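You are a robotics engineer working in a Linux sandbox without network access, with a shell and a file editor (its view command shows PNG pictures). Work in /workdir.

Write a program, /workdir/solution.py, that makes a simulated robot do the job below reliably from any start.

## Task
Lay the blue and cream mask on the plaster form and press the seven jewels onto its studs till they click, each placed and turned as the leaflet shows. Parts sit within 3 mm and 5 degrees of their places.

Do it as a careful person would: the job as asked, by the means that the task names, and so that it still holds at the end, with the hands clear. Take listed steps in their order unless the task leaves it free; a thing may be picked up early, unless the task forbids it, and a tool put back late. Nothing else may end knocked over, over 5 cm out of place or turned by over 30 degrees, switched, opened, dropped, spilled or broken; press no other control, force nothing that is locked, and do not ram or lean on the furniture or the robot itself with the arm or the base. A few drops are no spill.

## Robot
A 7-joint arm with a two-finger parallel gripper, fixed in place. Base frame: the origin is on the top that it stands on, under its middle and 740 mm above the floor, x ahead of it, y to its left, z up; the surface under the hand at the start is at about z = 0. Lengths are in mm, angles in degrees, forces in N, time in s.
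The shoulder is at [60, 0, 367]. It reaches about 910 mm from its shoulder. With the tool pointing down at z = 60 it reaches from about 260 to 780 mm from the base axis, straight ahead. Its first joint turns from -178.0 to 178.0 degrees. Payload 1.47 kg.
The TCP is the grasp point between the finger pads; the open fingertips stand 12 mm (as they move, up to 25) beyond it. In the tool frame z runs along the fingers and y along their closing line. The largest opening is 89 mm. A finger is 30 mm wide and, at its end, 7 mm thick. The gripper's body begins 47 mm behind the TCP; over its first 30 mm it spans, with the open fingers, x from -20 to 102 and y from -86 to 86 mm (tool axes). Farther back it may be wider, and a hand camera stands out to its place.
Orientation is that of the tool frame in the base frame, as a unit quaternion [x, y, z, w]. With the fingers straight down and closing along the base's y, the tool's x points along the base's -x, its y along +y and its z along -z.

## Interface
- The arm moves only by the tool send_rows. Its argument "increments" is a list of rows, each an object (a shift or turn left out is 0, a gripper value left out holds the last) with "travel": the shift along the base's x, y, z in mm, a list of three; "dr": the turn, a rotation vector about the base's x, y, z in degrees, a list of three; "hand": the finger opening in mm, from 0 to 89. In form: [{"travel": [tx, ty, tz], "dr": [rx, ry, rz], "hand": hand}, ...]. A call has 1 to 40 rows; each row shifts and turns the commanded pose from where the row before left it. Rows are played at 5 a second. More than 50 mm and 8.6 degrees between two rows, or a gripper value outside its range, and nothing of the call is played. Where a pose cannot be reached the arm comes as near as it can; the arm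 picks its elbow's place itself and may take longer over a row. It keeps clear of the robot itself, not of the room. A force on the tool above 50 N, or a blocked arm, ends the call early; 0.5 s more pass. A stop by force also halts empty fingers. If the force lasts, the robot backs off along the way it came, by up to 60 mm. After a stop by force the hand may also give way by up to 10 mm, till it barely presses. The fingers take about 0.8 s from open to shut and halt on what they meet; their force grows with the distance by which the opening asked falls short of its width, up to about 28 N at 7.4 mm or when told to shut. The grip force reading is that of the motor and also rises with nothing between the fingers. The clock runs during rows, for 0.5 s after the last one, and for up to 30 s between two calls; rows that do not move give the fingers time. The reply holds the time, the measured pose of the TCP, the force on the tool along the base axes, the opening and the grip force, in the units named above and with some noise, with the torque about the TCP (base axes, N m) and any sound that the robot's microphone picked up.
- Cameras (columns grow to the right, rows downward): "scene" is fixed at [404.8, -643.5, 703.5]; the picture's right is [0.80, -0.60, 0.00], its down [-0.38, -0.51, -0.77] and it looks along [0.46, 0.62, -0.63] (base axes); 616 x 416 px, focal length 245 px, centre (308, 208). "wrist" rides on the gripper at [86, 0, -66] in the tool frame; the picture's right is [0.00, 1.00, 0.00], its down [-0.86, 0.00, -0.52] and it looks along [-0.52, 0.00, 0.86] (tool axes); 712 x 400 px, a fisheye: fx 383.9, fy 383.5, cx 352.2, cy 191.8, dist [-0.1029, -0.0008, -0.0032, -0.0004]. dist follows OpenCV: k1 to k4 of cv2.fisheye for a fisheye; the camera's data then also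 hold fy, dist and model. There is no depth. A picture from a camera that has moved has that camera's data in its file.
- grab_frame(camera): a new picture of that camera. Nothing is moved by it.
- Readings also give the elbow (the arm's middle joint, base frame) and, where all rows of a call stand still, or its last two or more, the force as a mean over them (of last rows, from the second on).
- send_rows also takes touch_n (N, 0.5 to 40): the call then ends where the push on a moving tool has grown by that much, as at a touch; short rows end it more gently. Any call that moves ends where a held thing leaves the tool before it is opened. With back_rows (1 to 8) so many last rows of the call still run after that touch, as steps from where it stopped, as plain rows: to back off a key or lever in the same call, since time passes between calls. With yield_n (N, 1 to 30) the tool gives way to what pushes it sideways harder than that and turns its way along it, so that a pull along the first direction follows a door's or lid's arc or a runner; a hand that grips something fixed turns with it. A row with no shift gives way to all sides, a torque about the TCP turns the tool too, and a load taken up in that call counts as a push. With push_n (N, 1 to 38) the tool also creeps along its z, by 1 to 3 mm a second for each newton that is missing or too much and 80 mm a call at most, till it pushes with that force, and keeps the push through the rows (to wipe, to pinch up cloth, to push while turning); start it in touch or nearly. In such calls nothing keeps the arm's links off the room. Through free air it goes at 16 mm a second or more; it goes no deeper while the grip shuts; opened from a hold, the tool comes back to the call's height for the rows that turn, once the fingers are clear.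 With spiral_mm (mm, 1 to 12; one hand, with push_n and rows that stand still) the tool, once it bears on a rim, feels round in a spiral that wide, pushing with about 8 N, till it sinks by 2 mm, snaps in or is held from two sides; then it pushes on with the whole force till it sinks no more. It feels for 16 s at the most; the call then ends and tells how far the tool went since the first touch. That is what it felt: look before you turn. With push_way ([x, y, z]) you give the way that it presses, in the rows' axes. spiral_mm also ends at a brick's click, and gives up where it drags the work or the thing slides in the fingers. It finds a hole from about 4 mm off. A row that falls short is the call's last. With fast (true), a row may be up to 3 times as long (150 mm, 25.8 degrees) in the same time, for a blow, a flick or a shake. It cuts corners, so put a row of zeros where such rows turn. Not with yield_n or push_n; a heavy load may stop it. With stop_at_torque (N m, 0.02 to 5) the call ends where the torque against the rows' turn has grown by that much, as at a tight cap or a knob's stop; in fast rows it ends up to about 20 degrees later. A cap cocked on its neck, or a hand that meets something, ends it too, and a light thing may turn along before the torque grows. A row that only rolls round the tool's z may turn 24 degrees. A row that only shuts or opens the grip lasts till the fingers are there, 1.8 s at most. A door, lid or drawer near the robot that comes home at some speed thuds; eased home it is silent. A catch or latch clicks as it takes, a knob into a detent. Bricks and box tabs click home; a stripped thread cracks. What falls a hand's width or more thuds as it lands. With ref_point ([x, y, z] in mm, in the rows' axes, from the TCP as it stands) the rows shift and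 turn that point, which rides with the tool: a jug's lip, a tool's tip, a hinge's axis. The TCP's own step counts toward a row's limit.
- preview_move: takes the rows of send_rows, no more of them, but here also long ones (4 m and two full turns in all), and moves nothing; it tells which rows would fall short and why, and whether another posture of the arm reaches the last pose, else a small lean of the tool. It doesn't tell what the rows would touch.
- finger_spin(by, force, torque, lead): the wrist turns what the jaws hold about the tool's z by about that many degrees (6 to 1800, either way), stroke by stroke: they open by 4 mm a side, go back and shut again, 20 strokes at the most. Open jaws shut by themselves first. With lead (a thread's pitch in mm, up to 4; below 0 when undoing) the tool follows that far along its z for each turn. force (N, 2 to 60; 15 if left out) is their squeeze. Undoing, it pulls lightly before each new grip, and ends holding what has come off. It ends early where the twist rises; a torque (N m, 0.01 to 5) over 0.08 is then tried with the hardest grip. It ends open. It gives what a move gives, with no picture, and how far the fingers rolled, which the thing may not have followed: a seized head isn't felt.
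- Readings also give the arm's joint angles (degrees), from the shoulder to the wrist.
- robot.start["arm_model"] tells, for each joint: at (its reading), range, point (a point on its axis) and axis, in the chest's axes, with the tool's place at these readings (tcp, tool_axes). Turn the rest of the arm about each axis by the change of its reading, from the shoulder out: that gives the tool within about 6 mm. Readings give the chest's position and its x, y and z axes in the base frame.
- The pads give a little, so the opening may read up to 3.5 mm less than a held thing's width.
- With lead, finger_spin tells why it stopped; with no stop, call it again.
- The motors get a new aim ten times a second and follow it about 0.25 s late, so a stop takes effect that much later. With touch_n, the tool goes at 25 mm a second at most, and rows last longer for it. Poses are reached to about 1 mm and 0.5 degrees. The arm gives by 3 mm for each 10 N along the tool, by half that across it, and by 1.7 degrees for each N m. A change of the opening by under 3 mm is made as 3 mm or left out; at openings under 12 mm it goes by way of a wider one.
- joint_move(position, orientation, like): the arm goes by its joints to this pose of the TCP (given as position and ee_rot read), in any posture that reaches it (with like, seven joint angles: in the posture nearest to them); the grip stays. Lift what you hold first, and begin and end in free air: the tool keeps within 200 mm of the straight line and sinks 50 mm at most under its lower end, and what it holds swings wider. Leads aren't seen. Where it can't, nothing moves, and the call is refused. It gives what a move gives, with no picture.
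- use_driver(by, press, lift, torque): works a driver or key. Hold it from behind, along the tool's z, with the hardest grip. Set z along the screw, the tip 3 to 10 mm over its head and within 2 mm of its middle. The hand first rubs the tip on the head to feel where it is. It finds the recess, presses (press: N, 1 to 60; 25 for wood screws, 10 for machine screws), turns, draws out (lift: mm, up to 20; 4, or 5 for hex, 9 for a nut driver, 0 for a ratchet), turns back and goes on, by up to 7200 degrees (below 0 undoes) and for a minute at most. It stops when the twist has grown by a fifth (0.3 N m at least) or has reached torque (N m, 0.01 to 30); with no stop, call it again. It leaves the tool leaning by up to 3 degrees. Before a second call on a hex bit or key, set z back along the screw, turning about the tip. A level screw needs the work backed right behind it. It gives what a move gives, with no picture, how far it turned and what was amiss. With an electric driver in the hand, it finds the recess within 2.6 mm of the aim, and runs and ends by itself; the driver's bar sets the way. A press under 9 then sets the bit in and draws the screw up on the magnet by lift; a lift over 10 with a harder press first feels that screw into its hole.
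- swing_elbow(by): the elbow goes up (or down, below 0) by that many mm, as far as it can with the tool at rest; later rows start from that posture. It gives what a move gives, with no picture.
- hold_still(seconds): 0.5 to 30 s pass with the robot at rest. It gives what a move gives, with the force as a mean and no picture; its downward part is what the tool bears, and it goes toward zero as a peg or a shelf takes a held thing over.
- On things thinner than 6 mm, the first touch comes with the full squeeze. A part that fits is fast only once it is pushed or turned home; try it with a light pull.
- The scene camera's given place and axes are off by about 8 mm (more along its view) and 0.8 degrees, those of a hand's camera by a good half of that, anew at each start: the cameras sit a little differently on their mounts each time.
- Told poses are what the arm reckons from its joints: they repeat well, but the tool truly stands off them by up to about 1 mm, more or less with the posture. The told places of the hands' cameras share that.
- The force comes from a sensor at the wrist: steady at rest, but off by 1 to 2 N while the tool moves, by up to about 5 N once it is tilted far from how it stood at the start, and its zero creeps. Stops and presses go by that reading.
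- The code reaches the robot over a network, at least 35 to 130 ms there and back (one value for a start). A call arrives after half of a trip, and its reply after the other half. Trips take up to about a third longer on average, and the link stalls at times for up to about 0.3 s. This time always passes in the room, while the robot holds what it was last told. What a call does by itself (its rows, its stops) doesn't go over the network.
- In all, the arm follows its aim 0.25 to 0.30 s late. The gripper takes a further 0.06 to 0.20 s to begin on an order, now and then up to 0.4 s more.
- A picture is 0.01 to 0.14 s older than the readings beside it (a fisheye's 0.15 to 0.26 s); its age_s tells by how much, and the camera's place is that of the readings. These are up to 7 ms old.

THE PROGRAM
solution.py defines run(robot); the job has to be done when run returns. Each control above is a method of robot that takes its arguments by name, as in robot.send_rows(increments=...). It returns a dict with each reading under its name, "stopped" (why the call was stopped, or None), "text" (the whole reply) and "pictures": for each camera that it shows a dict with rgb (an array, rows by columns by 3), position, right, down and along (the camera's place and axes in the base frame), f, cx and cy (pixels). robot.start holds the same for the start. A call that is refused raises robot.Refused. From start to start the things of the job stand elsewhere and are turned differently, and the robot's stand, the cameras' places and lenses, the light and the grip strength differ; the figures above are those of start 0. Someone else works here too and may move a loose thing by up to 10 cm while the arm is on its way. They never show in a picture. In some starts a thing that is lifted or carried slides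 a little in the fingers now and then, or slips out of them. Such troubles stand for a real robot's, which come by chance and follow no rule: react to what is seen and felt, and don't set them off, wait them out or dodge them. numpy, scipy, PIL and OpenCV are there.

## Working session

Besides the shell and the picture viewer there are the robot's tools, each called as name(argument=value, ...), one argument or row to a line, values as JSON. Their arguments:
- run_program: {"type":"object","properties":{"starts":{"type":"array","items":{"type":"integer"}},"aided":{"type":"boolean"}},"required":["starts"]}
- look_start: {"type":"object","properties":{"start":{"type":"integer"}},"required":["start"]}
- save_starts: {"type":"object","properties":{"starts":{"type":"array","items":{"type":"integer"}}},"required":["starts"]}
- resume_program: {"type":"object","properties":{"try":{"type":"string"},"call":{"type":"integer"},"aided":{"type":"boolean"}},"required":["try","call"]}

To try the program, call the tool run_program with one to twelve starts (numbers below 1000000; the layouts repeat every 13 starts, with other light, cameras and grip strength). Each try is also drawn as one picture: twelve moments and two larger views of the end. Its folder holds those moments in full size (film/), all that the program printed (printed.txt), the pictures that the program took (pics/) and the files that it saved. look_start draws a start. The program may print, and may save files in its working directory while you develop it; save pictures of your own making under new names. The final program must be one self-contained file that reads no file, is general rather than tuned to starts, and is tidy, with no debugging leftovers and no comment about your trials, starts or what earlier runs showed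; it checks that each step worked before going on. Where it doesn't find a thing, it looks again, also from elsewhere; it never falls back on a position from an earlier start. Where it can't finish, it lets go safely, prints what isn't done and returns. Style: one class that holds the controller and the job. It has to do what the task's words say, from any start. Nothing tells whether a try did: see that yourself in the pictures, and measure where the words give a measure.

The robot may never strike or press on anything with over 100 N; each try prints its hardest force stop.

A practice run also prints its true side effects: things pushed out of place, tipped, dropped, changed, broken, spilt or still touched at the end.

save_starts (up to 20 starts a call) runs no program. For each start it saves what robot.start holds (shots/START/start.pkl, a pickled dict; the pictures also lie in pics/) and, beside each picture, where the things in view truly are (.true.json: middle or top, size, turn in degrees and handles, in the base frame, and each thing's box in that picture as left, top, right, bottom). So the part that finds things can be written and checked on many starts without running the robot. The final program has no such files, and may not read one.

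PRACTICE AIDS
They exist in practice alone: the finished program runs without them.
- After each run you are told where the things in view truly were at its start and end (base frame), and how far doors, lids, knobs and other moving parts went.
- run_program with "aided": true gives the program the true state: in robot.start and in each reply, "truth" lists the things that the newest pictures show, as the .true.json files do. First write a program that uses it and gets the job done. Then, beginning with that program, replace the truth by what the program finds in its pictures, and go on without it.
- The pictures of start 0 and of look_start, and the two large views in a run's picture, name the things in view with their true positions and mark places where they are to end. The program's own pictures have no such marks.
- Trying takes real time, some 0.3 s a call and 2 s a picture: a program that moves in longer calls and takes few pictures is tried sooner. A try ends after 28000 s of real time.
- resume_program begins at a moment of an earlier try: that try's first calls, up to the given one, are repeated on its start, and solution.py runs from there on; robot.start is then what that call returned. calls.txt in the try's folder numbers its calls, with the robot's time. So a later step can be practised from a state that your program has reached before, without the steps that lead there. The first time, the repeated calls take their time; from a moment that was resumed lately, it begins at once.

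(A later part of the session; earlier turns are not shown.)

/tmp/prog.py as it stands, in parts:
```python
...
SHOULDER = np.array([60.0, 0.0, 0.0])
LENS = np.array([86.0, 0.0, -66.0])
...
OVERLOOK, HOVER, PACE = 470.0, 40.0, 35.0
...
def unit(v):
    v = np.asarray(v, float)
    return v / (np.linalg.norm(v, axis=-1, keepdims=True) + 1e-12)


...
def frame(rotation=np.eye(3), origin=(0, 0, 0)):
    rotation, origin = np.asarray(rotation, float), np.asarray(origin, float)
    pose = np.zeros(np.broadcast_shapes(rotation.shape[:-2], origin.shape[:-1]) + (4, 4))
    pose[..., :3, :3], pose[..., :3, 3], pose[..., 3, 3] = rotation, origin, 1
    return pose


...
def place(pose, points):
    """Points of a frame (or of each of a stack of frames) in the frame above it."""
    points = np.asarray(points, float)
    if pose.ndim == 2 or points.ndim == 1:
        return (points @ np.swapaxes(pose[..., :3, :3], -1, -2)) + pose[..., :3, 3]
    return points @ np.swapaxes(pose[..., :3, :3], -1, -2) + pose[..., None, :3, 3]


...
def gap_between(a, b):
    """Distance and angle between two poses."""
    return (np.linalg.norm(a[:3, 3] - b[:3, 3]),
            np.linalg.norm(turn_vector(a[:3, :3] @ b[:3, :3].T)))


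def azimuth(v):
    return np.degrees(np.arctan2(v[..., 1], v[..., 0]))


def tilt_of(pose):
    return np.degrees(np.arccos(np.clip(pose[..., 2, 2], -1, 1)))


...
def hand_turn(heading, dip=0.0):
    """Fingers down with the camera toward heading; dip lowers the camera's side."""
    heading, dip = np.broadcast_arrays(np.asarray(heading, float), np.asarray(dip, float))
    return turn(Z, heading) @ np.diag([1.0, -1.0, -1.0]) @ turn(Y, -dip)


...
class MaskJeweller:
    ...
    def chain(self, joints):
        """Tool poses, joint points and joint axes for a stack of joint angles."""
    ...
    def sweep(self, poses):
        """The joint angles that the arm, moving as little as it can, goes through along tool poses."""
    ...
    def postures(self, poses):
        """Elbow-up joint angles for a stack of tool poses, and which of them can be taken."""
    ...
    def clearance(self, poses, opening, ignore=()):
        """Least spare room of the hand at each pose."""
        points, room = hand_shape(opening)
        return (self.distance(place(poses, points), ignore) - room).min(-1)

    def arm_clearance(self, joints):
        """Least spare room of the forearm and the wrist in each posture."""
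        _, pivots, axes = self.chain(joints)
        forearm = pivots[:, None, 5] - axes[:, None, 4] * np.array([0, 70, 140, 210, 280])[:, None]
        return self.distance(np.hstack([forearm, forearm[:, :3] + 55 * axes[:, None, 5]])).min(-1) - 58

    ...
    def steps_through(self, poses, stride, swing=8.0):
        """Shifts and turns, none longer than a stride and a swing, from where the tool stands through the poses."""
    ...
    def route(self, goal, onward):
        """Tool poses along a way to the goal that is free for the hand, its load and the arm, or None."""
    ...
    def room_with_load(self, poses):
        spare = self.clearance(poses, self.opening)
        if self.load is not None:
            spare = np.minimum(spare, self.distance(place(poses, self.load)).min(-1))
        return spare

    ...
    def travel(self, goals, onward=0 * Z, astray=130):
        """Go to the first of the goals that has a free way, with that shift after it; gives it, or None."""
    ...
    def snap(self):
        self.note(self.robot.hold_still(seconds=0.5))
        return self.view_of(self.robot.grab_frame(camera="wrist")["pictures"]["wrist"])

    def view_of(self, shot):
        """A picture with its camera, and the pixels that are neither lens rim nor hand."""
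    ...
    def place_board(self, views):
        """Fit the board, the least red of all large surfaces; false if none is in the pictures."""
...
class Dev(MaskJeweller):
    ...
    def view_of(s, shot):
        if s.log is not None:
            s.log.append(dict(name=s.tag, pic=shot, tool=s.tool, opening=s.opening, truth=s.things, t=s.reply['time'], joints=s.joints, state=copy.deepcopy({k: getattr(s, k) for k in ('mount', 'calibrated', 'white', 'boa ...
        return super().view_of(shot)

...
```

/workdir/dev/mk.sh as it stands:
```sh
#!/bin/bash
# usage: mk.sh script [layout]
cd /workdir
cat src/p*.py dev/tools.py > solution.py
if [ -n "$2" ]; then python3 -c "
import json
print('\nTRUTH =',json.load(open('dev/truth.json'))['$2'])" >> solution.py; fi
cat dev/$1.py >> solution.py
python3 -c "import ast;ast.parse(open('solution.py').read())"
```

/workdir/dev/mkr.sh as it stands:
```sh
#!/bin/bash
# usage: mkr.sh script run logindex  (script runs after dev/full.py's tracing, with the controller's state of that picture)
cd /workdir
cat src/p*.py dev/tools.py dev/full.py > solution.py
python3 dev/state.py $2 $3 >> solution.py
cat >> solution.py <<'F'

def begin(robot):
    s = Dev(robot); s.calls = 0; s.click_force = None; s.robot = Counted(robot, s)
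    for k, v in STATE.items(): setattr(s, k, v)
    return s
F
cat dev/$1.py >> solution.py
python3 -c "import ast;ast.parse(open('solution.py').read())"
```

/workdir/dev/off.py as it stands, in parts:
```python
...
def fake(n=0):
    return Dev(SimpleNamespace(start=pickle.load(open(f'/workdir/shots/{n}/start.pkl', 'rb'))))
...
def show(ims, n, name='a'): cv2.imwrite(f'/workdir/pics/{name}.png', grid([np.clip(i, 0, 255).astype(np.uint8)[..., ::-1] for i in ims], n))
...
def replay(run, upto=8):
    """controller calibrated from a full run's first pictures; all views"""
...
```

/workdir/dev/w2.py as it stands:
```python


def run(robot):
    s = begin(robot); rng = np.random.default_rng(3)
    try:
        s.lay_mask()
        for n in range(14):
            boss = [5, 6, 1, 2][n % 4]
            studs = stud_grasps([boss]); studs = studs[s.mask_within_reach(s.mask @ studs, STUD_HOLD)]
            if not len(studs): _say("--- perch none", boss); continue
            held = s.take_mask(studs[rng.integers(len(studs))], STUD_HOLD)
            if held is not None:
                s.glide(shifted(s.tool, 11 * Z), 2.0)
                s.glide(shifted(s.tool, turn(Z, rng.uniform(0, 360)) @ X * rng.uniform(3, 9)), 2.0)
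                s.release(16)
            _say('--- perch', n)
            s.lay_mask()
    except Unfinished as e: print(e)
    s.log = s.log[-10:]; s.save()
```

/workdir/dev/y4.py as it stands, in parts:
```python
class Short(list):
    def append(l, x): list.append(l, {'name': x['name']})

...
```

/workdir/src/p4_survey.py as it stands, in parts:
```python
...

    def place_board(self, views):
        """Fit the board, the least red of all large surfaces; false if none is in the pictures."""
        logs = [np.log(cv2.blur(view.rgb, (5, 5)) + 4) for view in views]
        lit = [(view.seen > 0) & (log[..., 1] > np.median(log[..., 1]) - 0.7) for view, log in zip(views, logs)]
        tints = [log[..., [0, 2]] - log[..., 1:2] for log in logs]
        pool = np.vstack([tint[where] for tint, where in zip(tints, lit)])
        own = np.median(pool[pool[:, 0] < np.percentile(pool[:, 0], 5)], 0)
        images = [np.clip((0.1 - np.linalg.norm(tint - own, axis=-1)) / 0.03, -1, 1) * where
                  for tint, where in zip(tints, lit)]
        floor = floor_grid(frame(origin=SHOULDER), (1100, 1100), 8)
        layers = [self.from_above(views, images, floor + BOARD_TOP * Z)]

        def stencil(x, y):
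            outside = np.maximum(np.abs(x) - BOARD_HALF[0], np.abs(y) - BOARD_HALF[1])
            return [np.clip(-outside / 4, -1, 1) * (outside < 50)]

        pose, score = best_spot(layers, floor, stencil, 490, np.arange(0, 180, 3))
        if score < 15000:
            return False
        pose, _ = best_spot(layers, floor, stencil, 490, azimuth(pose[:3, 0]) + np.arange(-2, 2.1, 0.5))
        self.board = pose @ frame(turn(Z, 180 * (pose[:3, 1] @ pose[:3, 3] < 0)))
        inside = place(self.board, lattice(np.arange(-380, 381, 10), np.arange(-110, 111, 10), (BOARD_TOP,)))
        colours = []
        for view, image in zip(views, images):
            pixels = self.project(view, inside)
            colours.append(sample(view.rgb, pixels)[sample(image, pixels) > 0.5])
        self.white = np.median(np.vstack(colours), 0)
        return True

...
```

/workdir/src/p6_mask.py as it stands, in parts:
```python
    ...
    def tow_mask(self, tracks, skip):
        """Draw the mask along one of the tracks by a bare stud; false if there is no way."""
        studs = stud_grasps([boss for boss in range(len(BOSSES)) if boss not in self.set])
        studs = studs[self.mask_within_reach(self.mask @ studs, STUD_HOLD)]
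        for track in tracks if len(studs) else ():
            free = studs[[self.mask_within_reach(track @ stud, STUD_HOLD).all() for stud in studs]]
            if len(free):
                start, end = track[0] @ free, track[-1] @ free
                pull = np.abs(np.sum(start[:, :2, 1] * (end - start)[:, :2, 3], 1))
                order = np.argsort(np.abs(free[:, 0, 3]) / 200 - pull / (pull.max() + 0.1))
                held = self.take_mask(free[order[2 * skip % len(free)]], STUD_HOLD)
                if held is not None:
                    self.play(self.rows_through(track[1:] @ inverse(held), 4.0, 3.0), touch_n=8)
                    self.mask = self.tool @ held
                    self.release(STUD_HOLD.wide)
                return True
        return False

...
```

```bash
cd /workdir; sed -i 's/self.mask_within_reach(self.mask @ studs, STUD_HOLD)/self.mask_within_reach(self.mask @ studs, STUD_HOLD, 1.0)/; s/self.mask_within_reach(track @ stud, STUD_HOLD)/self.mask_within_reach(track @ stud, STUD_HOLD, 1.0)/' src/p6_mask.py; sed -i 's/s.mask @ studs, STUD_HOLD)/s.mask @ studs, STUD_HOLD, 0.5)/; s/range(14)/range(10)/' dev/w2.py; dev/mkr.sh w2 038_start9 36 && echo ok
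```

```text
ok
```

resume_program(
  try="038_start9",
  call=133,
  aided=true,
)

```text
start 9: the program ran to its end; ended at 870 s after 428 calls; force stops 0; side effects: none; picture: runs/042_start9/film.png
truly, at the start (base frame, mm): plaster face form middle [609.0, 261.0, 37.0], turned 143.0 degrees; blue and cream mask middle [765.0, 386.0, 32.0], turned -128.0 degrees; red teardrop jewel middle [425.0, 194.0, 16.0], turned 160.0 degrees; green pointed jewel middle [441.0, -98.0, 16.0], turned 63.0 degrees; green pointed jewel middle [400.0, 129.0, 16.0], turned -160.0 degrees; purple round jewel middle [332.0, 58.0, 16.0], turned -38.0 degrees; purple round jewel middle [584.0, 41.0, 16.0], turned 151.0 degrees; orange square jewel middle [428.0, -55.0, 16.0], turned -14.0 degrees; orange square jewel middle [313.0, -70.0, 16.0], turned -40.0 degrees; jewel project board middle [606.0, 197.0, 5.0], turned -134.0 degrees; jewel leaflet middle [726.0, -42.0, 133.0], turned -137.0 degrees
truly, at the end (base frame, mm): plaster face form middle [609.0, 255.0, 37.0], turned 143.0 degrees; blue and cream mask middle [608.0, 253.0, 46.0], turned 143.0 degrees; red teardrop jewel middle [425.0, 194.0, 16.0], turned 160.0 degrees; green pointed jewel middle [441.0, -98.0, 16.0], turned 63.0 degrees; green pointed jewel middle [400.0, 129.0, 16.0], turned -160.0 degrees; purple round jewel middle [332.0, 58.0, 16.0], turned -38.0 degrees; purple round jewel middle [584.0, 41.0, 16.0], turned 151.0 degrees; orange square jewel middle [428.0, -55.0, 16.0], turned -14.0 degrees; orange square jewel middle [313.0, -70.0, 16.0], turned -40.0 degrees; jewel project board middle [606.0, 197.0, 5.0], turned -134.0 degrees; jewel leaflet middle [726.0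, -42.0, 133.0], turned -137.0 degrees
```

```bash
cd /workdir; grep -E "perch|rel seat|tow|carry|stopped|FAILED|take False" runs/042_start9/trace.txt | cut -c1-100
```

```text
[9|3] follow_form rel seat [ 0.8 -0.   5.5] [-4.2  2.9 -2.8]
[25|4] tow_mask True [608.2 258.4  23.9] yaw 142.1 tilt 0.4
[36|7] follow_form rel seat [ 0.2  0.5 -0.8] [ 0.2  0.2 -0.1]
--- perch 0
[64|11] follow_form rel seat [-0.2  0.3 -0.8] [-0.2 -0.1 -0.1]
--- perch 1
[92|15] follow_form rel seat [-0.2  0.5 -0.6] [-0.2 -0.  -0.1]
--- perch 2
[120|19] follow_form rel seat [ 0.1  0.6 -0.8] [0.1 0.1 0.1]
--- perch 3
[148|23] follow_form rel seat [-1.  -0.4  6.6] [-8.3 -1.1  0.6]
[164|24] tow_mask True [607.6 261.8  24.7] yaw 142.1 tilt 0.3
[175|27] follow_form rel seat [ 0.1  0.4 -0.8] [-0.3  0.1  0.2]
--- perch 4
[203|31] follow_form rel seat [ 2.4 -1.2  6.6] [-8.7  1.9 -1.6]
[219|32] tow_mask True [607.  260.8  24. ] yaw 142.9 tilt 0.2
[230|35] follow_form rel seat [-0.2  0.3 -0.5] [-0.1 -0.2  0.1]
--- perch 5
[258|39] follow_form rel seat [0.9 0.3 5.8] [-3.8  3.1 -3.2]
[271|40] play stopped: stopped in row 4: the force on the tool changed by as much as was asked; the 
[274|40] tow_mask True [608.1 261.5  27.2] yaw 142.8 tilt 1.0
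[285|43] follow_form rel seat [ 0.2  0.6 -0.7] [0.2 0.2 0.1]
--- perch 6
[313|47] follow_form rel seat [ 3.4 -4.3  7.8] [-2.1  0.5 -3.2]
[335|49] carry_mask height 6 form agreement 0.66
[344|52] follow_form rel seat [-0.   0.5 -0.7] [ 0.1 -0.1 -0. ]
--- perch 7
[372|56] follow_form rel seat [-0.1  0.5 -0.4] [ 0.2 -0.   0. ]
--- perch 8
[400|60] follow_form rel seat [-0.1  0.3 -0.7] [-0.2 -0.1 -0. ]
--- perch 9
[428|64] follow_form rel seat [-0.2  0.4 -0.7] [ 0.2 -0.  -0. ]
```

```bash
cd /workdir; head -4 runs/038_start6/trace.txt; cat > dev/q3.py <<'E'
from dev.off import *
for n in range(13):
    s = fake(n); s.log = None
    v = s.view_of(s.robot.start['pictures']['wrist'])
    ok = s.place_board([v])
    if not ok: print(n, 'no board'); continue
    spots = place(s.board, np.outer((-290, 0, 290), X)); line = ''
    for target in spots:
        outward = (target - SHOULDER) * [1, 1, 0]
        span = np.linalg.norm(outward)
        back = span - np.clip(span, 330, 450)
        rotation = hand_turn(azimuth(outward), -31.15 - np.degrees(np.arctan2(back, OVERLOOK)))
        eye = SHOULDER + unit(outward) * (span - back) + OVERLOOK * Z
        g = frame(rotation, eye - rotation @ LENS)
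        j, fine = s.postures(g[None])
        line += ' | span %d fine %d %s route %d' % (span, fine[0], j[0, [1,3,5]].round(), s.route(g, 0*Z) is not None)
    print(n, line)
E
dev/py dev/q3.py
```

```text
[8] REFUSED joint_move it found no way there; nothing moved
[8|3] straighten 
[10|3] straighten 
[10|3] travel FAILED [324.9 -42.2 380.9] yaw -9.0 tilt 162.2 None
0  | span 852 fine 1 [ -4. 163. -50.] route 1 | span 578 fine 1 [-30. 162.   2.] route 1 | span 334 fine 1 [-67. 168.  48.] route 1
1  | span 279 fine 1 [-65. 163.  57.] route 1 | span 418 fine 1 [-42. 158.  33.] route 1 | span 664 fine 1 [-23. 164. -17.] route 1
2  | span 451 fine 1 [-34. 153.  29.] route 0 | span 624 fine 1 [-26. 163.  -8.] route 1 | span 863 fine 1 [ -3. 163. -52.] route 1
3  | span 849 fine 1 [ -5. 163. -50.] route 0 | span 588 fine 1 [-29. 162.  -1.] route 0 | span 375 fine 1 [-54. 163.  39.] route 0
4  | span 280 fine 1 [-65. 163.  57.] route 1 | span 374 fine 1 [-54. 163.  39.] route 1 | span 608 fine 1 [-28. 163.  -5.] route 1
5  | span 307 fine 1 [-67. 166.  52.] route 0 | span 360 fine 1 [-58. 165.  42.] route 0 | span 578 fine 1 [-30. 162.   2.] route 1
6  | span 218 fine 1 [-60. 157.  65.] route 1 | span 396 fine 1 [-48. 161.  36.] route 1 | span 659 fine 1 [-23. 164. -16.] route 1
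7  | span 821 fine 1 [ -7. 164. -46.] route 0 | span 551 fine 1 [-31. 160.   8.] route 1 | span 318 fine 1 [-68. 167.  51.] route 1
8  | span 236 fine 1 [-62. 159.  63.] route 1 | span 408 fine 1 [-44. 159.  34.] route 1 | span 667 fine 1 [-22. 164. -18.] route 1
9  | span 845 fine 1 [ -5. 163. -49.] route 1 | span 574 fine 1 [-30. 161.   3.] route 1 | span 336 fine 1 [-66. 168.  47.] route 1
10  | span 304 fine 1 [-67. 166.  53.] route 1 | span 351 fine 1 [-61. 166.  44.] route 1 | span 568 fine 1 [-30. 161.   4.] route 1
11  | span 294 fine 1 [-66. 165.  54.] route 1 | span 418 fine 1 [-42. 158.  33.] route 1 | span 657 fine 1 [-23. 164. -16.] route 1
12  | span 264 fine 1 [-64. 162.  59.] route 1 | span 384 fine 1 [-51. 162.  38.] route 1 | span 627 fine 1 [-26. 163.  -9.] route 1
```

```bash
cd /workdir; cat > dev/q3.py <<'E'
from dev.off import *
for run, i, g in (('038_start9', 1, ([357.3,-9.6,369.], -1.8, 148.9)), ('038_start6', 3, ([324.9,-42.2,380.9], -9.0, 162.2))):
    s, get, L = replay(run); get(i); s.joints = L[i]['joints']
    print(run, s.tool[:3,3], azimuth(s.tool[:3,0]), tilt_of(s.tool), s.joints, s.leaflet)
    goal = frame(hand_turn(g[1], -(180-g[2])), g[0])
    print(s.postures(np.array([s.tool, goal])))
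    (a, b), _ = s.postures(np.array([s.tool, goal]))
    path = s.chain(np.linspace(a, b, 12))[0]
    print(s.room_with_load(path).round())
    way = list(path[1:-1]) + [goal]
    J = s.sweep(list(accumulate(s.steps_through(way, PACE + 2, 8.4), nudged, initial=s.tool)))
    print(J[[0, len(J)//2, -1]], s.arm_clearance(J).round(), gap_between(s.chain(J[-1:])[0][0], goal), s.arm.ranges.T, s.route(goal, 0*Z) is not None)
E
dev/py dev/q3.py
```

```text
038_start9 [397.1  60.5 370.4] 130.20159895046214 180.0 [  11.2  -26.3   -0.9  134.9   -0.4   71.4 -119.7] None
(array([[  10.16,  -26.31,   -0.  ,  134.92,    0.  ,   71.39, -120.04],
       [  -1.87,  -65.98,   -0.02,  167.64,    0.04,   47.24,   -0.09]]), array([ True,  True]))
[93. 93. 92. 91. 89. 86. 84. 83. 82. 83. 84. 86.]
[[  11.2   -26.3    -0.9   134.9    -0.4    71.4  -119.7 ]
 [  -4.71  -46.51    7.    151.2     7.01   59.68  -66.12]
 [ -19.45  -67.87   15.43  166.74   23.83   50.73  -18.09]] [141. 141. 138. 137. 131. 123. 116. 108. 101.  93.  85.  77.  69.  60.  52.  44.  36.  27.  19.  11.   3.  -5. -12. -19.] (np.float64(3.0887959859883614e-06), np.float64(5.361961740957142e-07)) [[-175. -116. -175.   -3. -175.  -95. -175.]
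 [ 175.  118.  175.  181.  175.  178.  175.]] False
038_start6 [ 265.4 -292.1  369.3] -55.02607543474169 179.88542068121063 [-56.  -23.2   0.8 132.6   0.5  70.7  -0.4] None
(array([[-54.96, -23.22,  -0.01, 132.65,   0.1 ,  70.61,   0.02],
       [ -9.12, -60.41,  -0.02, 157.4 ,   0.03,  65.2 ,  -0.14]]), array([ True,  True]))
[ 92.  96. 100. 103. 105. 106. 106. 106. 105. 104. 102. 100.]
[[-56.   -23.2    0.8  132.6    0.5   70.7   -0.4 ]
 [-44.51 -40.57   7.97 143.82   6.23  68.51  -5.85]
 [-27.09 -62.    12.42 156.94  15.34  67.29 -14.31]] [155. 155. 141. 131. 113.  95.  77.  59.  41.  23.   7.  -7. -18.] (np.float64(5.5991659747728804e-06), np.float64(1.0020958087264747e-06)) [[-175. -116. -175.   -3. -175.  -95. -175.]
 [ 175.  118.  175.  181.  175.  178.  175.]] False
```

```bash
cd /workdir; cat > dev/e10.py <<'E'
from dev.sub import *
cut('src/p4_survey.py', '        back = span - np.clip(span, 330, 450)', '    def place_board(', '''        back = span - np.clip(span, (330, 400, 470), (450, 480, 510))
        rotations = hand_turn(azimuth(outward), -31.15 - np.degrees(np.arctan2(back, OVERLOOK)))
        eyes = SHOULDER + np.outer(span - back, unit(outward)) + OVERLOOK * Z
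        self.travel(frame(rotations, eyes - rotations @ LENS))
        return self.snap()

''')
E
dev/py dev/e10.py; dev/mk.sh full; echo ok
```

```text
ok
```

run_program(
  starts=[9,10,11,12],
  aided=true,
)

```text
start 9: the program ran to its end; ended at 1277 s after 796 calls; force stops 0; side effects: none; picture: runs/043_start9/film.png
truly, at the start (base frame, mm): plaster face form middle [609.0, 261.0, 37.0], turned 143.0 degrees; blue and cream mask middle [765.0, 386.0, 32.0], turned -128.0 degrees; red teardrop jewel middle [425.0, 194.0, 16.0], turned 160.0 degrees; green pointed jewel middle [441.0, -98.0, 16.0], turned 63.0 degrees; green pointed jewel middle [400.0, 129.0, 16.0], turned -160.0 degrees; purple round jewel middle [332.0, 58.0, 16.0], turned -38.0 degrees; purple round jewel middle [584.0, 41.0, 16.0], turned 151.0 degrees; orange square jewel middle [428.0, -55.0, 16.0], turned -14.0 degrees; orange square jewel middle [313.0, -70.0, 16.0], turned -40.0 degrees; jewel project board middle [606.0, 197.0, 5.0], turned -134.0 degrees; jewel leaflet middle [726.0, -42.0, 133.0], turned -137.0 degrees
truly, at the end (base frame, mm): plaster face form middle [628.0, 243.0, 37.0], turned 147.0 degrees; blue and cream mask middle [627.0, 241.0, 47.0], turned 146.0 degrees; red teardrop jewel middle [613.0, 220.0, 68.0], turned 146.0 degrees; green pointed jewel middle [585.0, 248.0, 65.0], turned -33.0 degrees; green pointed jewel middle [650.0, 205.0, 65.0], turned 146.0 degrees; purple round jewel middle [683.0, 186.0, 51.0], turned 97.0 degrees; purple round jewel middle [555.0, 272.0, 52.0], turned 112.0 degrees; orange square jewel middle [600.0, 298.0, 61.0], turned 55.0 degrees; orange square jewel middle [690.0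, 238.0, 60.0], turned 56.0 degrees; jewel project board middle [606.0, 197.0, 5.0], turned -134.0 degrees; jewel leaflet middle [726.0, -42.0, 133.0], turned -137.0 degrees
Done: the mask is on the form with all seven jewels.

start 10: the program ran to its end; ended at 1284 s after 784 calls; force stops 0; side effects: none; picture: runs/043_start10/film.png
truly, at the start (base frame, mm): plaster face form middle [260.0, 259.0, 37.0], turned 0.0 degrees; blue and cream mask middle [14.0, 276.0, 32.0], turned 6.0 degrees; red teardrop jewel middle [657.0, 280.0, 16.0], turned -75.0 degrees; green pointed jewel middle [223.0, 139.0, 7.0], turned -27.0 degrees; green pointed jewel middle [582.0, 344.0, 16.0], turned -142.0 degrees; purple round jewel middle [392.0, 156.0, 11.0], turned -78.0 degrees; purple round jewel middle [420.0, 411.0, 16.0], turned 167.0 degrees; orange square jewel middle [514.0, 157.0, 11.0], turned -122.0 degrees; orange square jewel middle [406.0, 195.0, 16.0], turned -26.0 degrees; jewel project board middle [260.0, 295.0, 5.0], turned 0.0 degrees
truly, at the end (base frame, mm): plaster face form middle [261.0, 258.0, 37.0], turned 0.0 degrees; blue and cream mask middle [261.0, 260.0, 46.0], turned 0.0 degrees; red teardrop jewel middle [261.0, 287.0, 67.0], turned 1.0 degrees; green pointed jewel middle [222.0, 278.0, 64.0], turned 180.0 degrees; green pointed jewel middle [300.0, 278.0, 64.0], turned 180.0 degrees; purple round jewel middle [184.0, 275.0, 51.0], turned -174.0 degrees; purple round jewel middle [338.0, 275.0, 51.0], turned 125.0 degrees; orange square jewel middle [207.0, 228.0, 61.0], turned -90.0 degrees; orange square jewel middle [315.0, 228.0, 61.0], turned 1.0 degrees; jewel project board middle [260.0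, 295.0, 5.0], turned 0.0 degrees; jewel leaflet middle [224.0, 572.0, 133.0], turned 2.0 degrees
Done: the mask is on the form with all seven jewels.

start 11: the program ran to its end; ended at 1227 s after 759 calls; force stops 0; side effects: none; picture: runs/043_start11/film.png
truly, at the start (base frame, mm): plaster face form middle [370.0, 264.0, 37.0], turned 0.0 degrees; blue and cream mask middle [119.0, 356.0, 32.0], turned -14.0 degrees; red teardrop jewel middle [646.0, 410.0, 16.0], turned 11.0 degrees; green pointed jewel middle [753.0, 225.0, 16.0], turned -102.0 degrees; green pointed jewel middle [404.0, 174.0, 16.0], turned 137.0 degrees; purple round jewel middle [346.0, 161.0, 11.0], turned 26.0 degrees; purple round jewel middle [449.0, 412.0, 16.0], turned 76.0 degrees; orange square jewel middle [634.0, 171.0, 16.0], turned -129.0 degrees; orange square jewel middle [601.0, 402.0, 16.0], turned 23.0 degrees; jewel leaflet middle [401.0, 563.0, 133.0], turned -4.0 degrees; jewel project board middle [371.0, 300.0, 5.0], turned 0.0 degrees
truly, at the end (base frame, mm): plaster face form middle [371.0, 262.0, 37.0], turned -2.0 degrees; blue and cream mask middle [371.0, 264.0, 46.0], turned -2.0 degrees; red teardrop jewel middle [372.0, 290.0, 67.0], turned -2.0 degrees; green pointed jewel middle [332.0, 283.0, 64.0], turned -1.0 degrees; green pointed jewel middle [410.0, 281.0, 64.0], turned -2.0 degrees; purple round jewel middle [294.0, 281.0, 51.0], turned 131.0 degrees; purple round jewel middle [448.0, 276.0, 52.0], turned 31.0 degrees; orange square jewel middle [424.0, 230.0, 61.0], turned -93.0 degrees; orange square jewel middle [316.0, 233.0, 61.0], turned 87.0 degrees; jewel project board middle [371.0, 300.0, 5.0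], turned 0.0 degrees; jewel leaflet middle [401.0, 563.0, 133.0], turned -4.0 degrees
Done: the mask is on the form with all seven jewels.

start 12: the program ran to its end; ended at 1041 s after 661 calls; force stops 0; side effects: none; picture: runs/043_start12/film.png
truly, at the start (base frame, mm): plaster face form middle [342.0, 133.0, 35.0], turned -70.0 degrees; blue and cream mask middle [93.0, 257.0, 32.0], turned 7.0 degrees; red teardrop jewel middle [743.0, 286.0, 14.0], turned 64.0 degrees; green pointed jewel middle [182.0, 175.0, 16.0], turned 175.0 degrees; green pointed jewel middle [682.0, 346.0, 16.0], turned -73.0 degrees; purple round jewel middle [638.0, 166.0, 16.0], turned 56.0 degrees; purple round jewel middle [318.0, 327.0, 16.0], turned -171.0 degrees; orange square jewel middle [448.0, 186.0, 16.0], turned 109.0 degrees; orange square jewel middle [512.0, 197.0, 16.0], turned 106.0 degrees; jewel project board middle [339.0, 280.0, 5.0], turned 1.0 degrees
truly, at the end (base frame, mm): plaster face form middle [342.0, 132.0, 35.0], turned -70.0 degrees; blue and cream mask middle [344.0, 132.0, 45.0], turned -71.0 degrees; red teardrop jewel middle [369.0, 139.0, 66.0], turned -70.0 degrees; green pointed jewel middle [348.0, 173.0, 66.0], turned -70.0 degrees; green pointed jewel middle [374.0, 100.0, 61.0], turned -71.0 degrees; purple round jewel middle [384.0, 64.0, 45.0], turned 152.0 degrees; purple round jewel middle [332.0, 209.0, 56.0], turned -106.0 degrees; orange square jewel middle [332.0, 69.0, 55.0], turned 110.0 degrees; orange square jewel middle [296.0, 171.0, 62.0], turned 110.0 degrees; jewel project board middle [339.0, 280.0, 5.0], turned 1.0 degrees
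Done: the mask is on the form with all seven jewels.
```

```bash
cd /workdir; dev/tr.sh 043; for r in runs/043*; do grep inspect $r/trace.txt | tail -1; done
```

```text
== runs/043_start10

  [10|3] travel FAILED [-28.  271.2 371.3] yaw 108.0 tilt 152.0 None
 
  [111|33] play stopped: stopped in row 5: touch
 tow tow carry | s-2.1 m0.6/1 C38 | s-1.8 m0.1/-1 C28 
  [308|60] take_jewel FAILED (np.float64(0.635990066443743), (np.float64(4.079663383661073), np.float64(0.4057690826947532)))
 
  [320|64] take_jewel FAILED (np.float64(0.6562716411899869), (np.float64(4.1263435687163685), np.float64(0.4089657036904525)))
 
  [332|68] take_jewel FAILED (np.float64(0.6562554534246854), (np.float64(4.547234891010072), np.float64(0.298106614494106)))
 
  [344|72] take_jewel FAILED (np.float64(0.6106789943282032), (np.float64(4.898099065515571), np.float64(0.28624853734873223)))
 
  [358|76] take_jewel FAILED (np.float64(0.6293976589518545), (np.float64(4.680898768536319), np.float64(0.2377829004126736)))
 
  [370|80] take_jewel FAILED (np.float64(0.5904821796590743), (np.float64(6.28444446876406), np.float64(0.4610805047421602)))
 
  [396|85] play stopped: stopped in row 7: touch
 put81 | s-2.5 m-0.6/0 C19 | s-1.6 m-0.0/0 C28 put0 | s-1.8 m-0.0/0 C28 | s-1.2 m1.1/1 C28 put0 | s-0.8C m-0.7/0
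== runs/043_start11
carry | s-2.4 m-0.4/-1 C19 slide1.6 put0 slide4.2 put0 | s-2.0 m0.7/0 C28 search slide2.7 put0 | s-1.7 m3.0/2 m0.2/0 C28 | s-1.8 m0.0/0 [531]slip C19 put6 | s-1.9 m0.0/0 C28 | s-1.6 m-0.9/0 C28 | s-1.2 m-0.9/0 C10
== runs/043_start12
carry put13 | s-4.1 put0 | s-2.4 m0.4/1 C28 | s-2.1 m0.2/0 C28 put0 | s-2.4 m-0.1/0 C19 | s-2.1 m0.0/0 C28 | s2.5C m0.0/0 | s-0.1 m0.4/1 C28 | s-1.4 m0.7/0 C28
== runs/043_start9

  [118|34] play stopped: stopped in row 7: touch
 carry | s-1.3 m-0.5/-1 C19 slide3.2 put0 | s-1.5 m3.4/3 m2.7/2 m0.0/0 C38 | s-1.4 m-0.0/-1 C28 
  [399|71] take_jewel FAILED (np.float64(-0.9785523152394741), (np.float64(0.0), np.float64(0.0)))
 | s-1.5 m0.0/0 C19 | s-0.9 m0.0/0 [501]slip 
  [514] press top False t:-12.6 10:-12.2 19:-11.8 28:-10.8 38:-9.1 28:-8.9 19:-8.7 10:-8.5 3:-8.5 -> [ 6.  -0.9 -8.5] [ -3.8 -12.8   1.1]
 
  [526|88] measure_mask NONE 0.11
 
  [526|88] measure_mask NONE 0.21
 
  [526|88] measure_mask NONE 0.16
 
  [526|88] measure_mask NONE 0.17
 search 
  [544|94] measure_mask NONE 0.22
 
  [544|94] measure_mask NONE 0.24
 
  [544|94] measure_mask NONE 0.32
 
  [544|94] measure_mask NONE 0.31
 search put0 | s-1.2 m0.0/0 [654]slip C28 | s-1.9 m-1.9/-1 C28 | s-0.6 m-0.5/-1 C19
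[753|133] inspect {1 t0 z60} {0 t0 z58} {0 t0 z58} {0 t0 z45} {0 t0 z45} {1 t0 z54} {0 t0 z54} least share 0.59
[758|128] inspect {0 t0 z60} {0 t0 z58} {1 t0 z58} {0 t0 z45} {0 t0 z45} {-1 t0 z54} {-1 t0 z54} least share 0.54
[650|106] inspect {1 t4 z59} {0 t4 z53} {1 t4 z58} {0 t4 z37} {0 t4 z48} {1 t4 z47} {1 t4 z55} least share 0.51
[795|135] inspect {0 t0 z61} {1 t0 z58} {0 t0 z58} {0 t0 z45} {0 t0 z45} {-1 t0 z54} {0 t0 z54} least share 0.58
```

```bash
cd /workdir; awk -F'[][|]' '$2>=470 && $2<=600' runs/043_start9/trace.txt | cut -c1-190; cat > dev/q4.py <<'E'
from dev.off import *
s, get, L = replay('043_start9')
last=None
for i,l in enumerate(L):
    f=[(t['centre'],t['yaw'],t['tilt']) for t in l['truth'] if 'form' in t['name'] or 'mask' in t['name']]
    if 80<=i<=90: print(i, l['t'], l['opening'], f)
show([get(i).rgb for i in (84,85,87,88)],2)
E
dev/py dev/q4.py; sed -n 495,516p runs/043_start9/calls.txt | tr '\n' ';'
```

```text
   let go at tilt, fall, off (0, 0.5, -100.6) [514.8 148.8   9.5] yaw 18.3 tilt 0.3 hand 0
[477|82] take True want 19.0 got 18.9
[483|84] measure_mask moved [-1.9 -1.5  0. ] [ 0.   0.  -0.3] 0.71
[483|84] slide 0.0 [-4.4  0.1 20.2] y-43 t0 > [-4.4  0.1 20. ] y-44 t1
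[490] press seat False t:-1.0 10:-0.6 3:-0.9 -> [-0.9  0.4 -0.9] [ 0.  -0.   0.3]
[498|85] measure_mask moved [-1.4 -0.9  0.1] [-0.   0.1 -0.2] 0.86
[498|85] check_fit misfit 4: 0.3/0.0 {0 t0 z46}
[501|85] play stopped: stopped in row 8: the held thing left the tool; the commanded pose is now the measured one
[514] press top False t:-12.6 10:-12.2 19:-11.8 28:-10.8 38:-9.1 28:-8.9 19:-8.7 10:-8.5 3:-8.5 -> [ 6.  -0.9 -8.5] [ -3.8 -12.8   1.1]
[526|88] measure_mask NONE 0.11
[526|88] measure_mask NONE 0.21
[526|88] measure_mask NONE 0.16
[526|88] measure_mask NONE 0.17
[535|91] look_round (0, 3)
[544|94] measure_mask NONE 0.22
[544|94] measure_mask NONE 0.24
[544|94] measure_mask NONE 0.32
[544|94] measure_mask NONE 0.31
[568|102] look_round (1, 8)
[576|104] straighten 
[579|105] find_mask [623.2 240.4  23.2] yaw 143.9 tilt 0.6{blue a [623 241  46] y145 t0} 0.76
[579|105] follow_form rel seat [-0.7  0.4 -1.1] [ 0.2 -0.1 -0.1]
[579|105] inspect {-1 t0 z60} {0 t0 z58} {0 t0 z58} {0 t0 z45} least share 0.61
[588|108] identify purple [678.4 184.5  45.2] yaw 3.5 tilt 3.8 share 0.72 views 3{purple [678 184  53] y-78 t0}
[591|109] plan_righting purple tilt 4 hand 4 pitch -0
   let go at tilt, fall, off (0, 0.1, -79.8) [571.6  90.6   9.2] yaw -132.3 tilt 0.2 hand 0
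80 731.5 88.8 [([610.0, 260.0, 37.0], 143.0, 0), ([609.0, 259.0, 46.0], 143.0, 0)]
81 748.3 30.4 [([610.0, 260.0, 37.0], 143.0, 0), ([609.0, 259.0, 46.0], 143.0, 0)]
82 756.8 18.9 [([610.0, 260.0, 37.0], 143.0, 0), ([609.0, 259.0, 46.0], 143.0, 0)]
83 763.2 18.9 [([610.0, 260.0, 37.0], 143.0, 0), ([609.0, 259.0, 46.0], 143.0, 0)]
84 783.2 88.4 [([610.0, 260.0, 37.0], 143.0, 0), ([609.0, 258.0, 46.0], 143.0, 0)]
85 819.5 88.8 [([624.0, 243.0, 37.0], 145.0, 0), ([623.0, 241.0, 46.0], 145.0, 0)]
86 825.3 88.8 [([624.0, 243.0, 37.0], 145.0, 0), ([623.0, 241.0, 46.0], 145.0, 0)]
87 829.9 88.8 [([624.0, 243.0, 37.0], 145.0, 0), ([623.0, 241.0, 46.0], 145.0, 0)]
88 838.4 88.8 [([624.0, 243.0, 37.0], 145.0, 0), ([623.0, 241.0, 46.0], 145.0, 0)]
89 841.3 88.8 [([624.0, 243.0, 37.0], 145.0, 0), ([623.0, 241.0, 46.0], 145.0, 0)]
90 844.6 88.8 [([624.0, 243.0, 37.0], 145.0, 0), ([623.0, 241.0, 46.0], 145.0, 0)]
495 779.9 s hold_still;496 782.2 s send_rows;497 783.2 s hold_still;498 783.3 s grab_frame;499 785.6 s send_rows;500 786.7 s hold_still;501 788.9 s send_rows;502 791.6 s send_rows;503 792.6 s send_rows;504 793.6 s send_rows;505 794.6 s send_rows;506 796.2 s send_rows;507 798.4 s send_rows;508 800.6 s send_rows;509 802.9 s send_rows;510 805.0 s send_rows;511 806.6 s send_rows;512 808.2 s send_rows;513 810.0 s send_rows;514 811.5 s send_rows;515 812.9 s send_rows;516 814.5 s send_rows;
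```

View /workdir/pics/a.png

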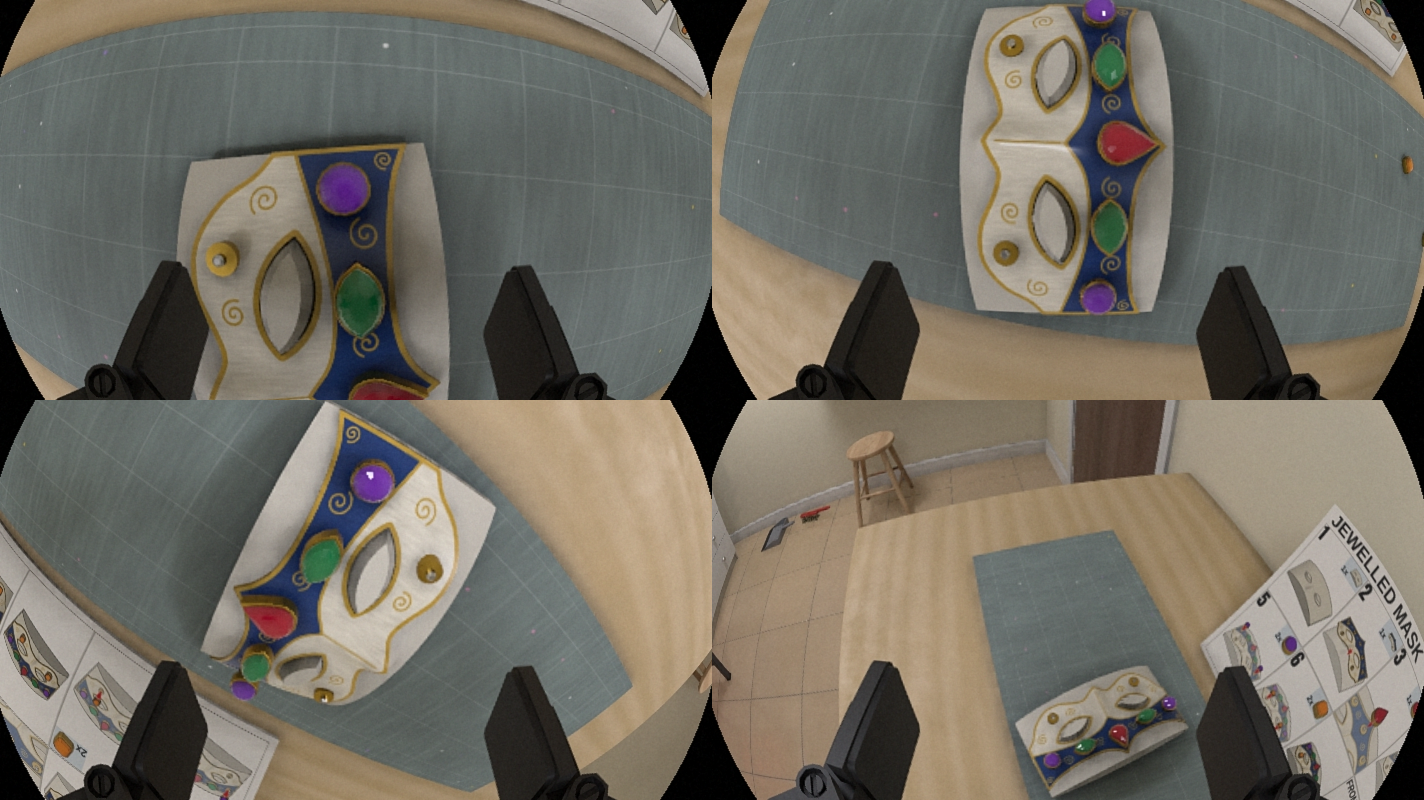

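```bash
cd /workdir; cat > dev/q4.py <<'E'
from dev.off import *
s, get, L = replay('043_start9')
v=get(84); print('room while shutting', [round(float(s.clearance(s.tool, w)),1) for w in (89,60,30,15,0)])
s, get, L = replay('043_start10')
ims=[]
for i in (56,57,58,59,60,63):
    v=get(i); ims.append(v.rgb)
show(ims,2)
E
dev/py dev/q4.py;  awk -F'[][|]' '$2>=290 && $2<=420' runs/043_start10/trace.txt | cut -c1-170 | grep -v take_j; grep 'identify green' runs/043_start10/trace.txt | head -2 | cut -c1-150
```

```text
room while shutting [14.8, 8.2, 0.5, -6.9, -6.3]
[291] press top True t:-1.5 10:-1.2 19:-1.0 28:0.2! 19:0.1 10:-0.0 3:-0.0 -> [-1.2  1.5 -0. ] [ 0.6  0.  -0.3]
[303|59] find_mask [261.3 259.9  23. ] yaw -0.2 tilt 0.5{blue a [261 260  46] y0 t0} 0.90
[303|59] follow_form rel seat [-0.   0.2 -1.2] [-0.6 -0.2  0. ]
[303|59] inspect {0 t0 z60} {-1 t0 z58} least share 0.67
[303|59] plan_righting green tilt 179 hand 37 pitch -144
[317|63] identify green [223.5 138.9  13.8] yaw -24.7 tilt 178.2 share 0.96 views 3{green  [223 139   7] y-27 t180}
[317|63] plan_righting green tilt 178 hand 38 pitch -144
[329|67] identify green [223.6 139.2  13.8] yaw -24.7 tilt 177.9 share 0.96 views 3{green  [223 139   7] y-27 t180}
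[329|67] plan_righting green tilt 178 hand 38 pitch -144
[341|71] identify green [223.6 138.7  13.8] yaw -25.2 tilt 177.1 share 0.96 views 3{green  [223 139   7] y-27 t180}
[341|71] plan_righting green tilt 177 hand 39 pitch -144
[346|72] straighten 
[355|75] identify green [223.8 139.   13.9] yaw -25.5 tilt 176.2 share 0.96 views 3{green  [223 139   7] y-27 t180}
[355|75] plan_righting green tilt 176 hand 40 pitch -144
[367|79] identify green [223.7 138.6  14.1] yaw -25.6 tilt 175.6 share 0.97 views 3{green  [223 139   7] y-27 t180}
[367|79] plan_righting green tilt 176 hand 40 pitch -144
[379|83] identify green [223.7 139.   13.8] yaw -24.9 tilt 177.5 share 0.96 views 3{green  [223 139   7] y-27 t180}
[379|83] plan_righting green tilt 178 hand 38 pitch -144
[389|84] take True want 17.0 got 16.1
[392] REFUSED joint_move it found no way there; nothing moved
[392] REFUSED joint_move it found no way there; nothing moved
[392] REFUSED joint_move it found no way there; nothing moved
[392] REFUSED joint_move it found no way there; nothing moved
[392] REFUSED joint_move it found no way there; nothing moved
[392] REFUSED joint_move it found no way there; nothing moved
[392] REFUSED joint_move it found no way there; nothing moved
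[392] REFUSED joint_move it found no way there; nothing moved
[392] REFUSED joint_move it found no way there; nothing moved
[392] REFUSED joint_move it found no way there; nothing moved
[391|84] straighten 
[393] REFUSED joint_move it found no way there; nothing moved
[393] REFUSED joint_move it found no way there; nothing moved
[393] REFUSED joint_move it found no way there; nothing moved
[393] REFUSED joint_move it found no way there; nothing moved
[393] REFUSED joint_move it found no way there; nothing moved
[393] REFUSED joint_move it found no way there; nothing moved
[393] REFUSED joint_move it found no way there; nothing moved
[393] REFUSED joint_move it found no way there; nothing moved
[393] REFUSED joint_move it found no way there; nothing moved
[393] REFUSED joint_move it found no way there; nothing moved
[392|84] straighten 
[396|85] play stopped: stopped in row 7: the force on the tool changed by as much as was asked; the commanded pose now lies on the row's line, as far along as the tool go
[401|85] straighten 
[410|88] identify green [575.3 142.6  -1.2] yaw 66.2 tilt 0.1 share 0.88 views 3{green  [575 143   7] y-114 t0}
[412|88] straighten 
[71|23] identify green [583.1 343.1   8.4] yaw 38.1 tilt 0.5 share 0.86 views 3{green  [582 344  16] y-142 t0}
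[89|29] identify green [223.6 138.9  13.7] yaw -24.4 tilt 178.5 share 0.97 views 3{green  [223 139   7] y-27 t180}
```

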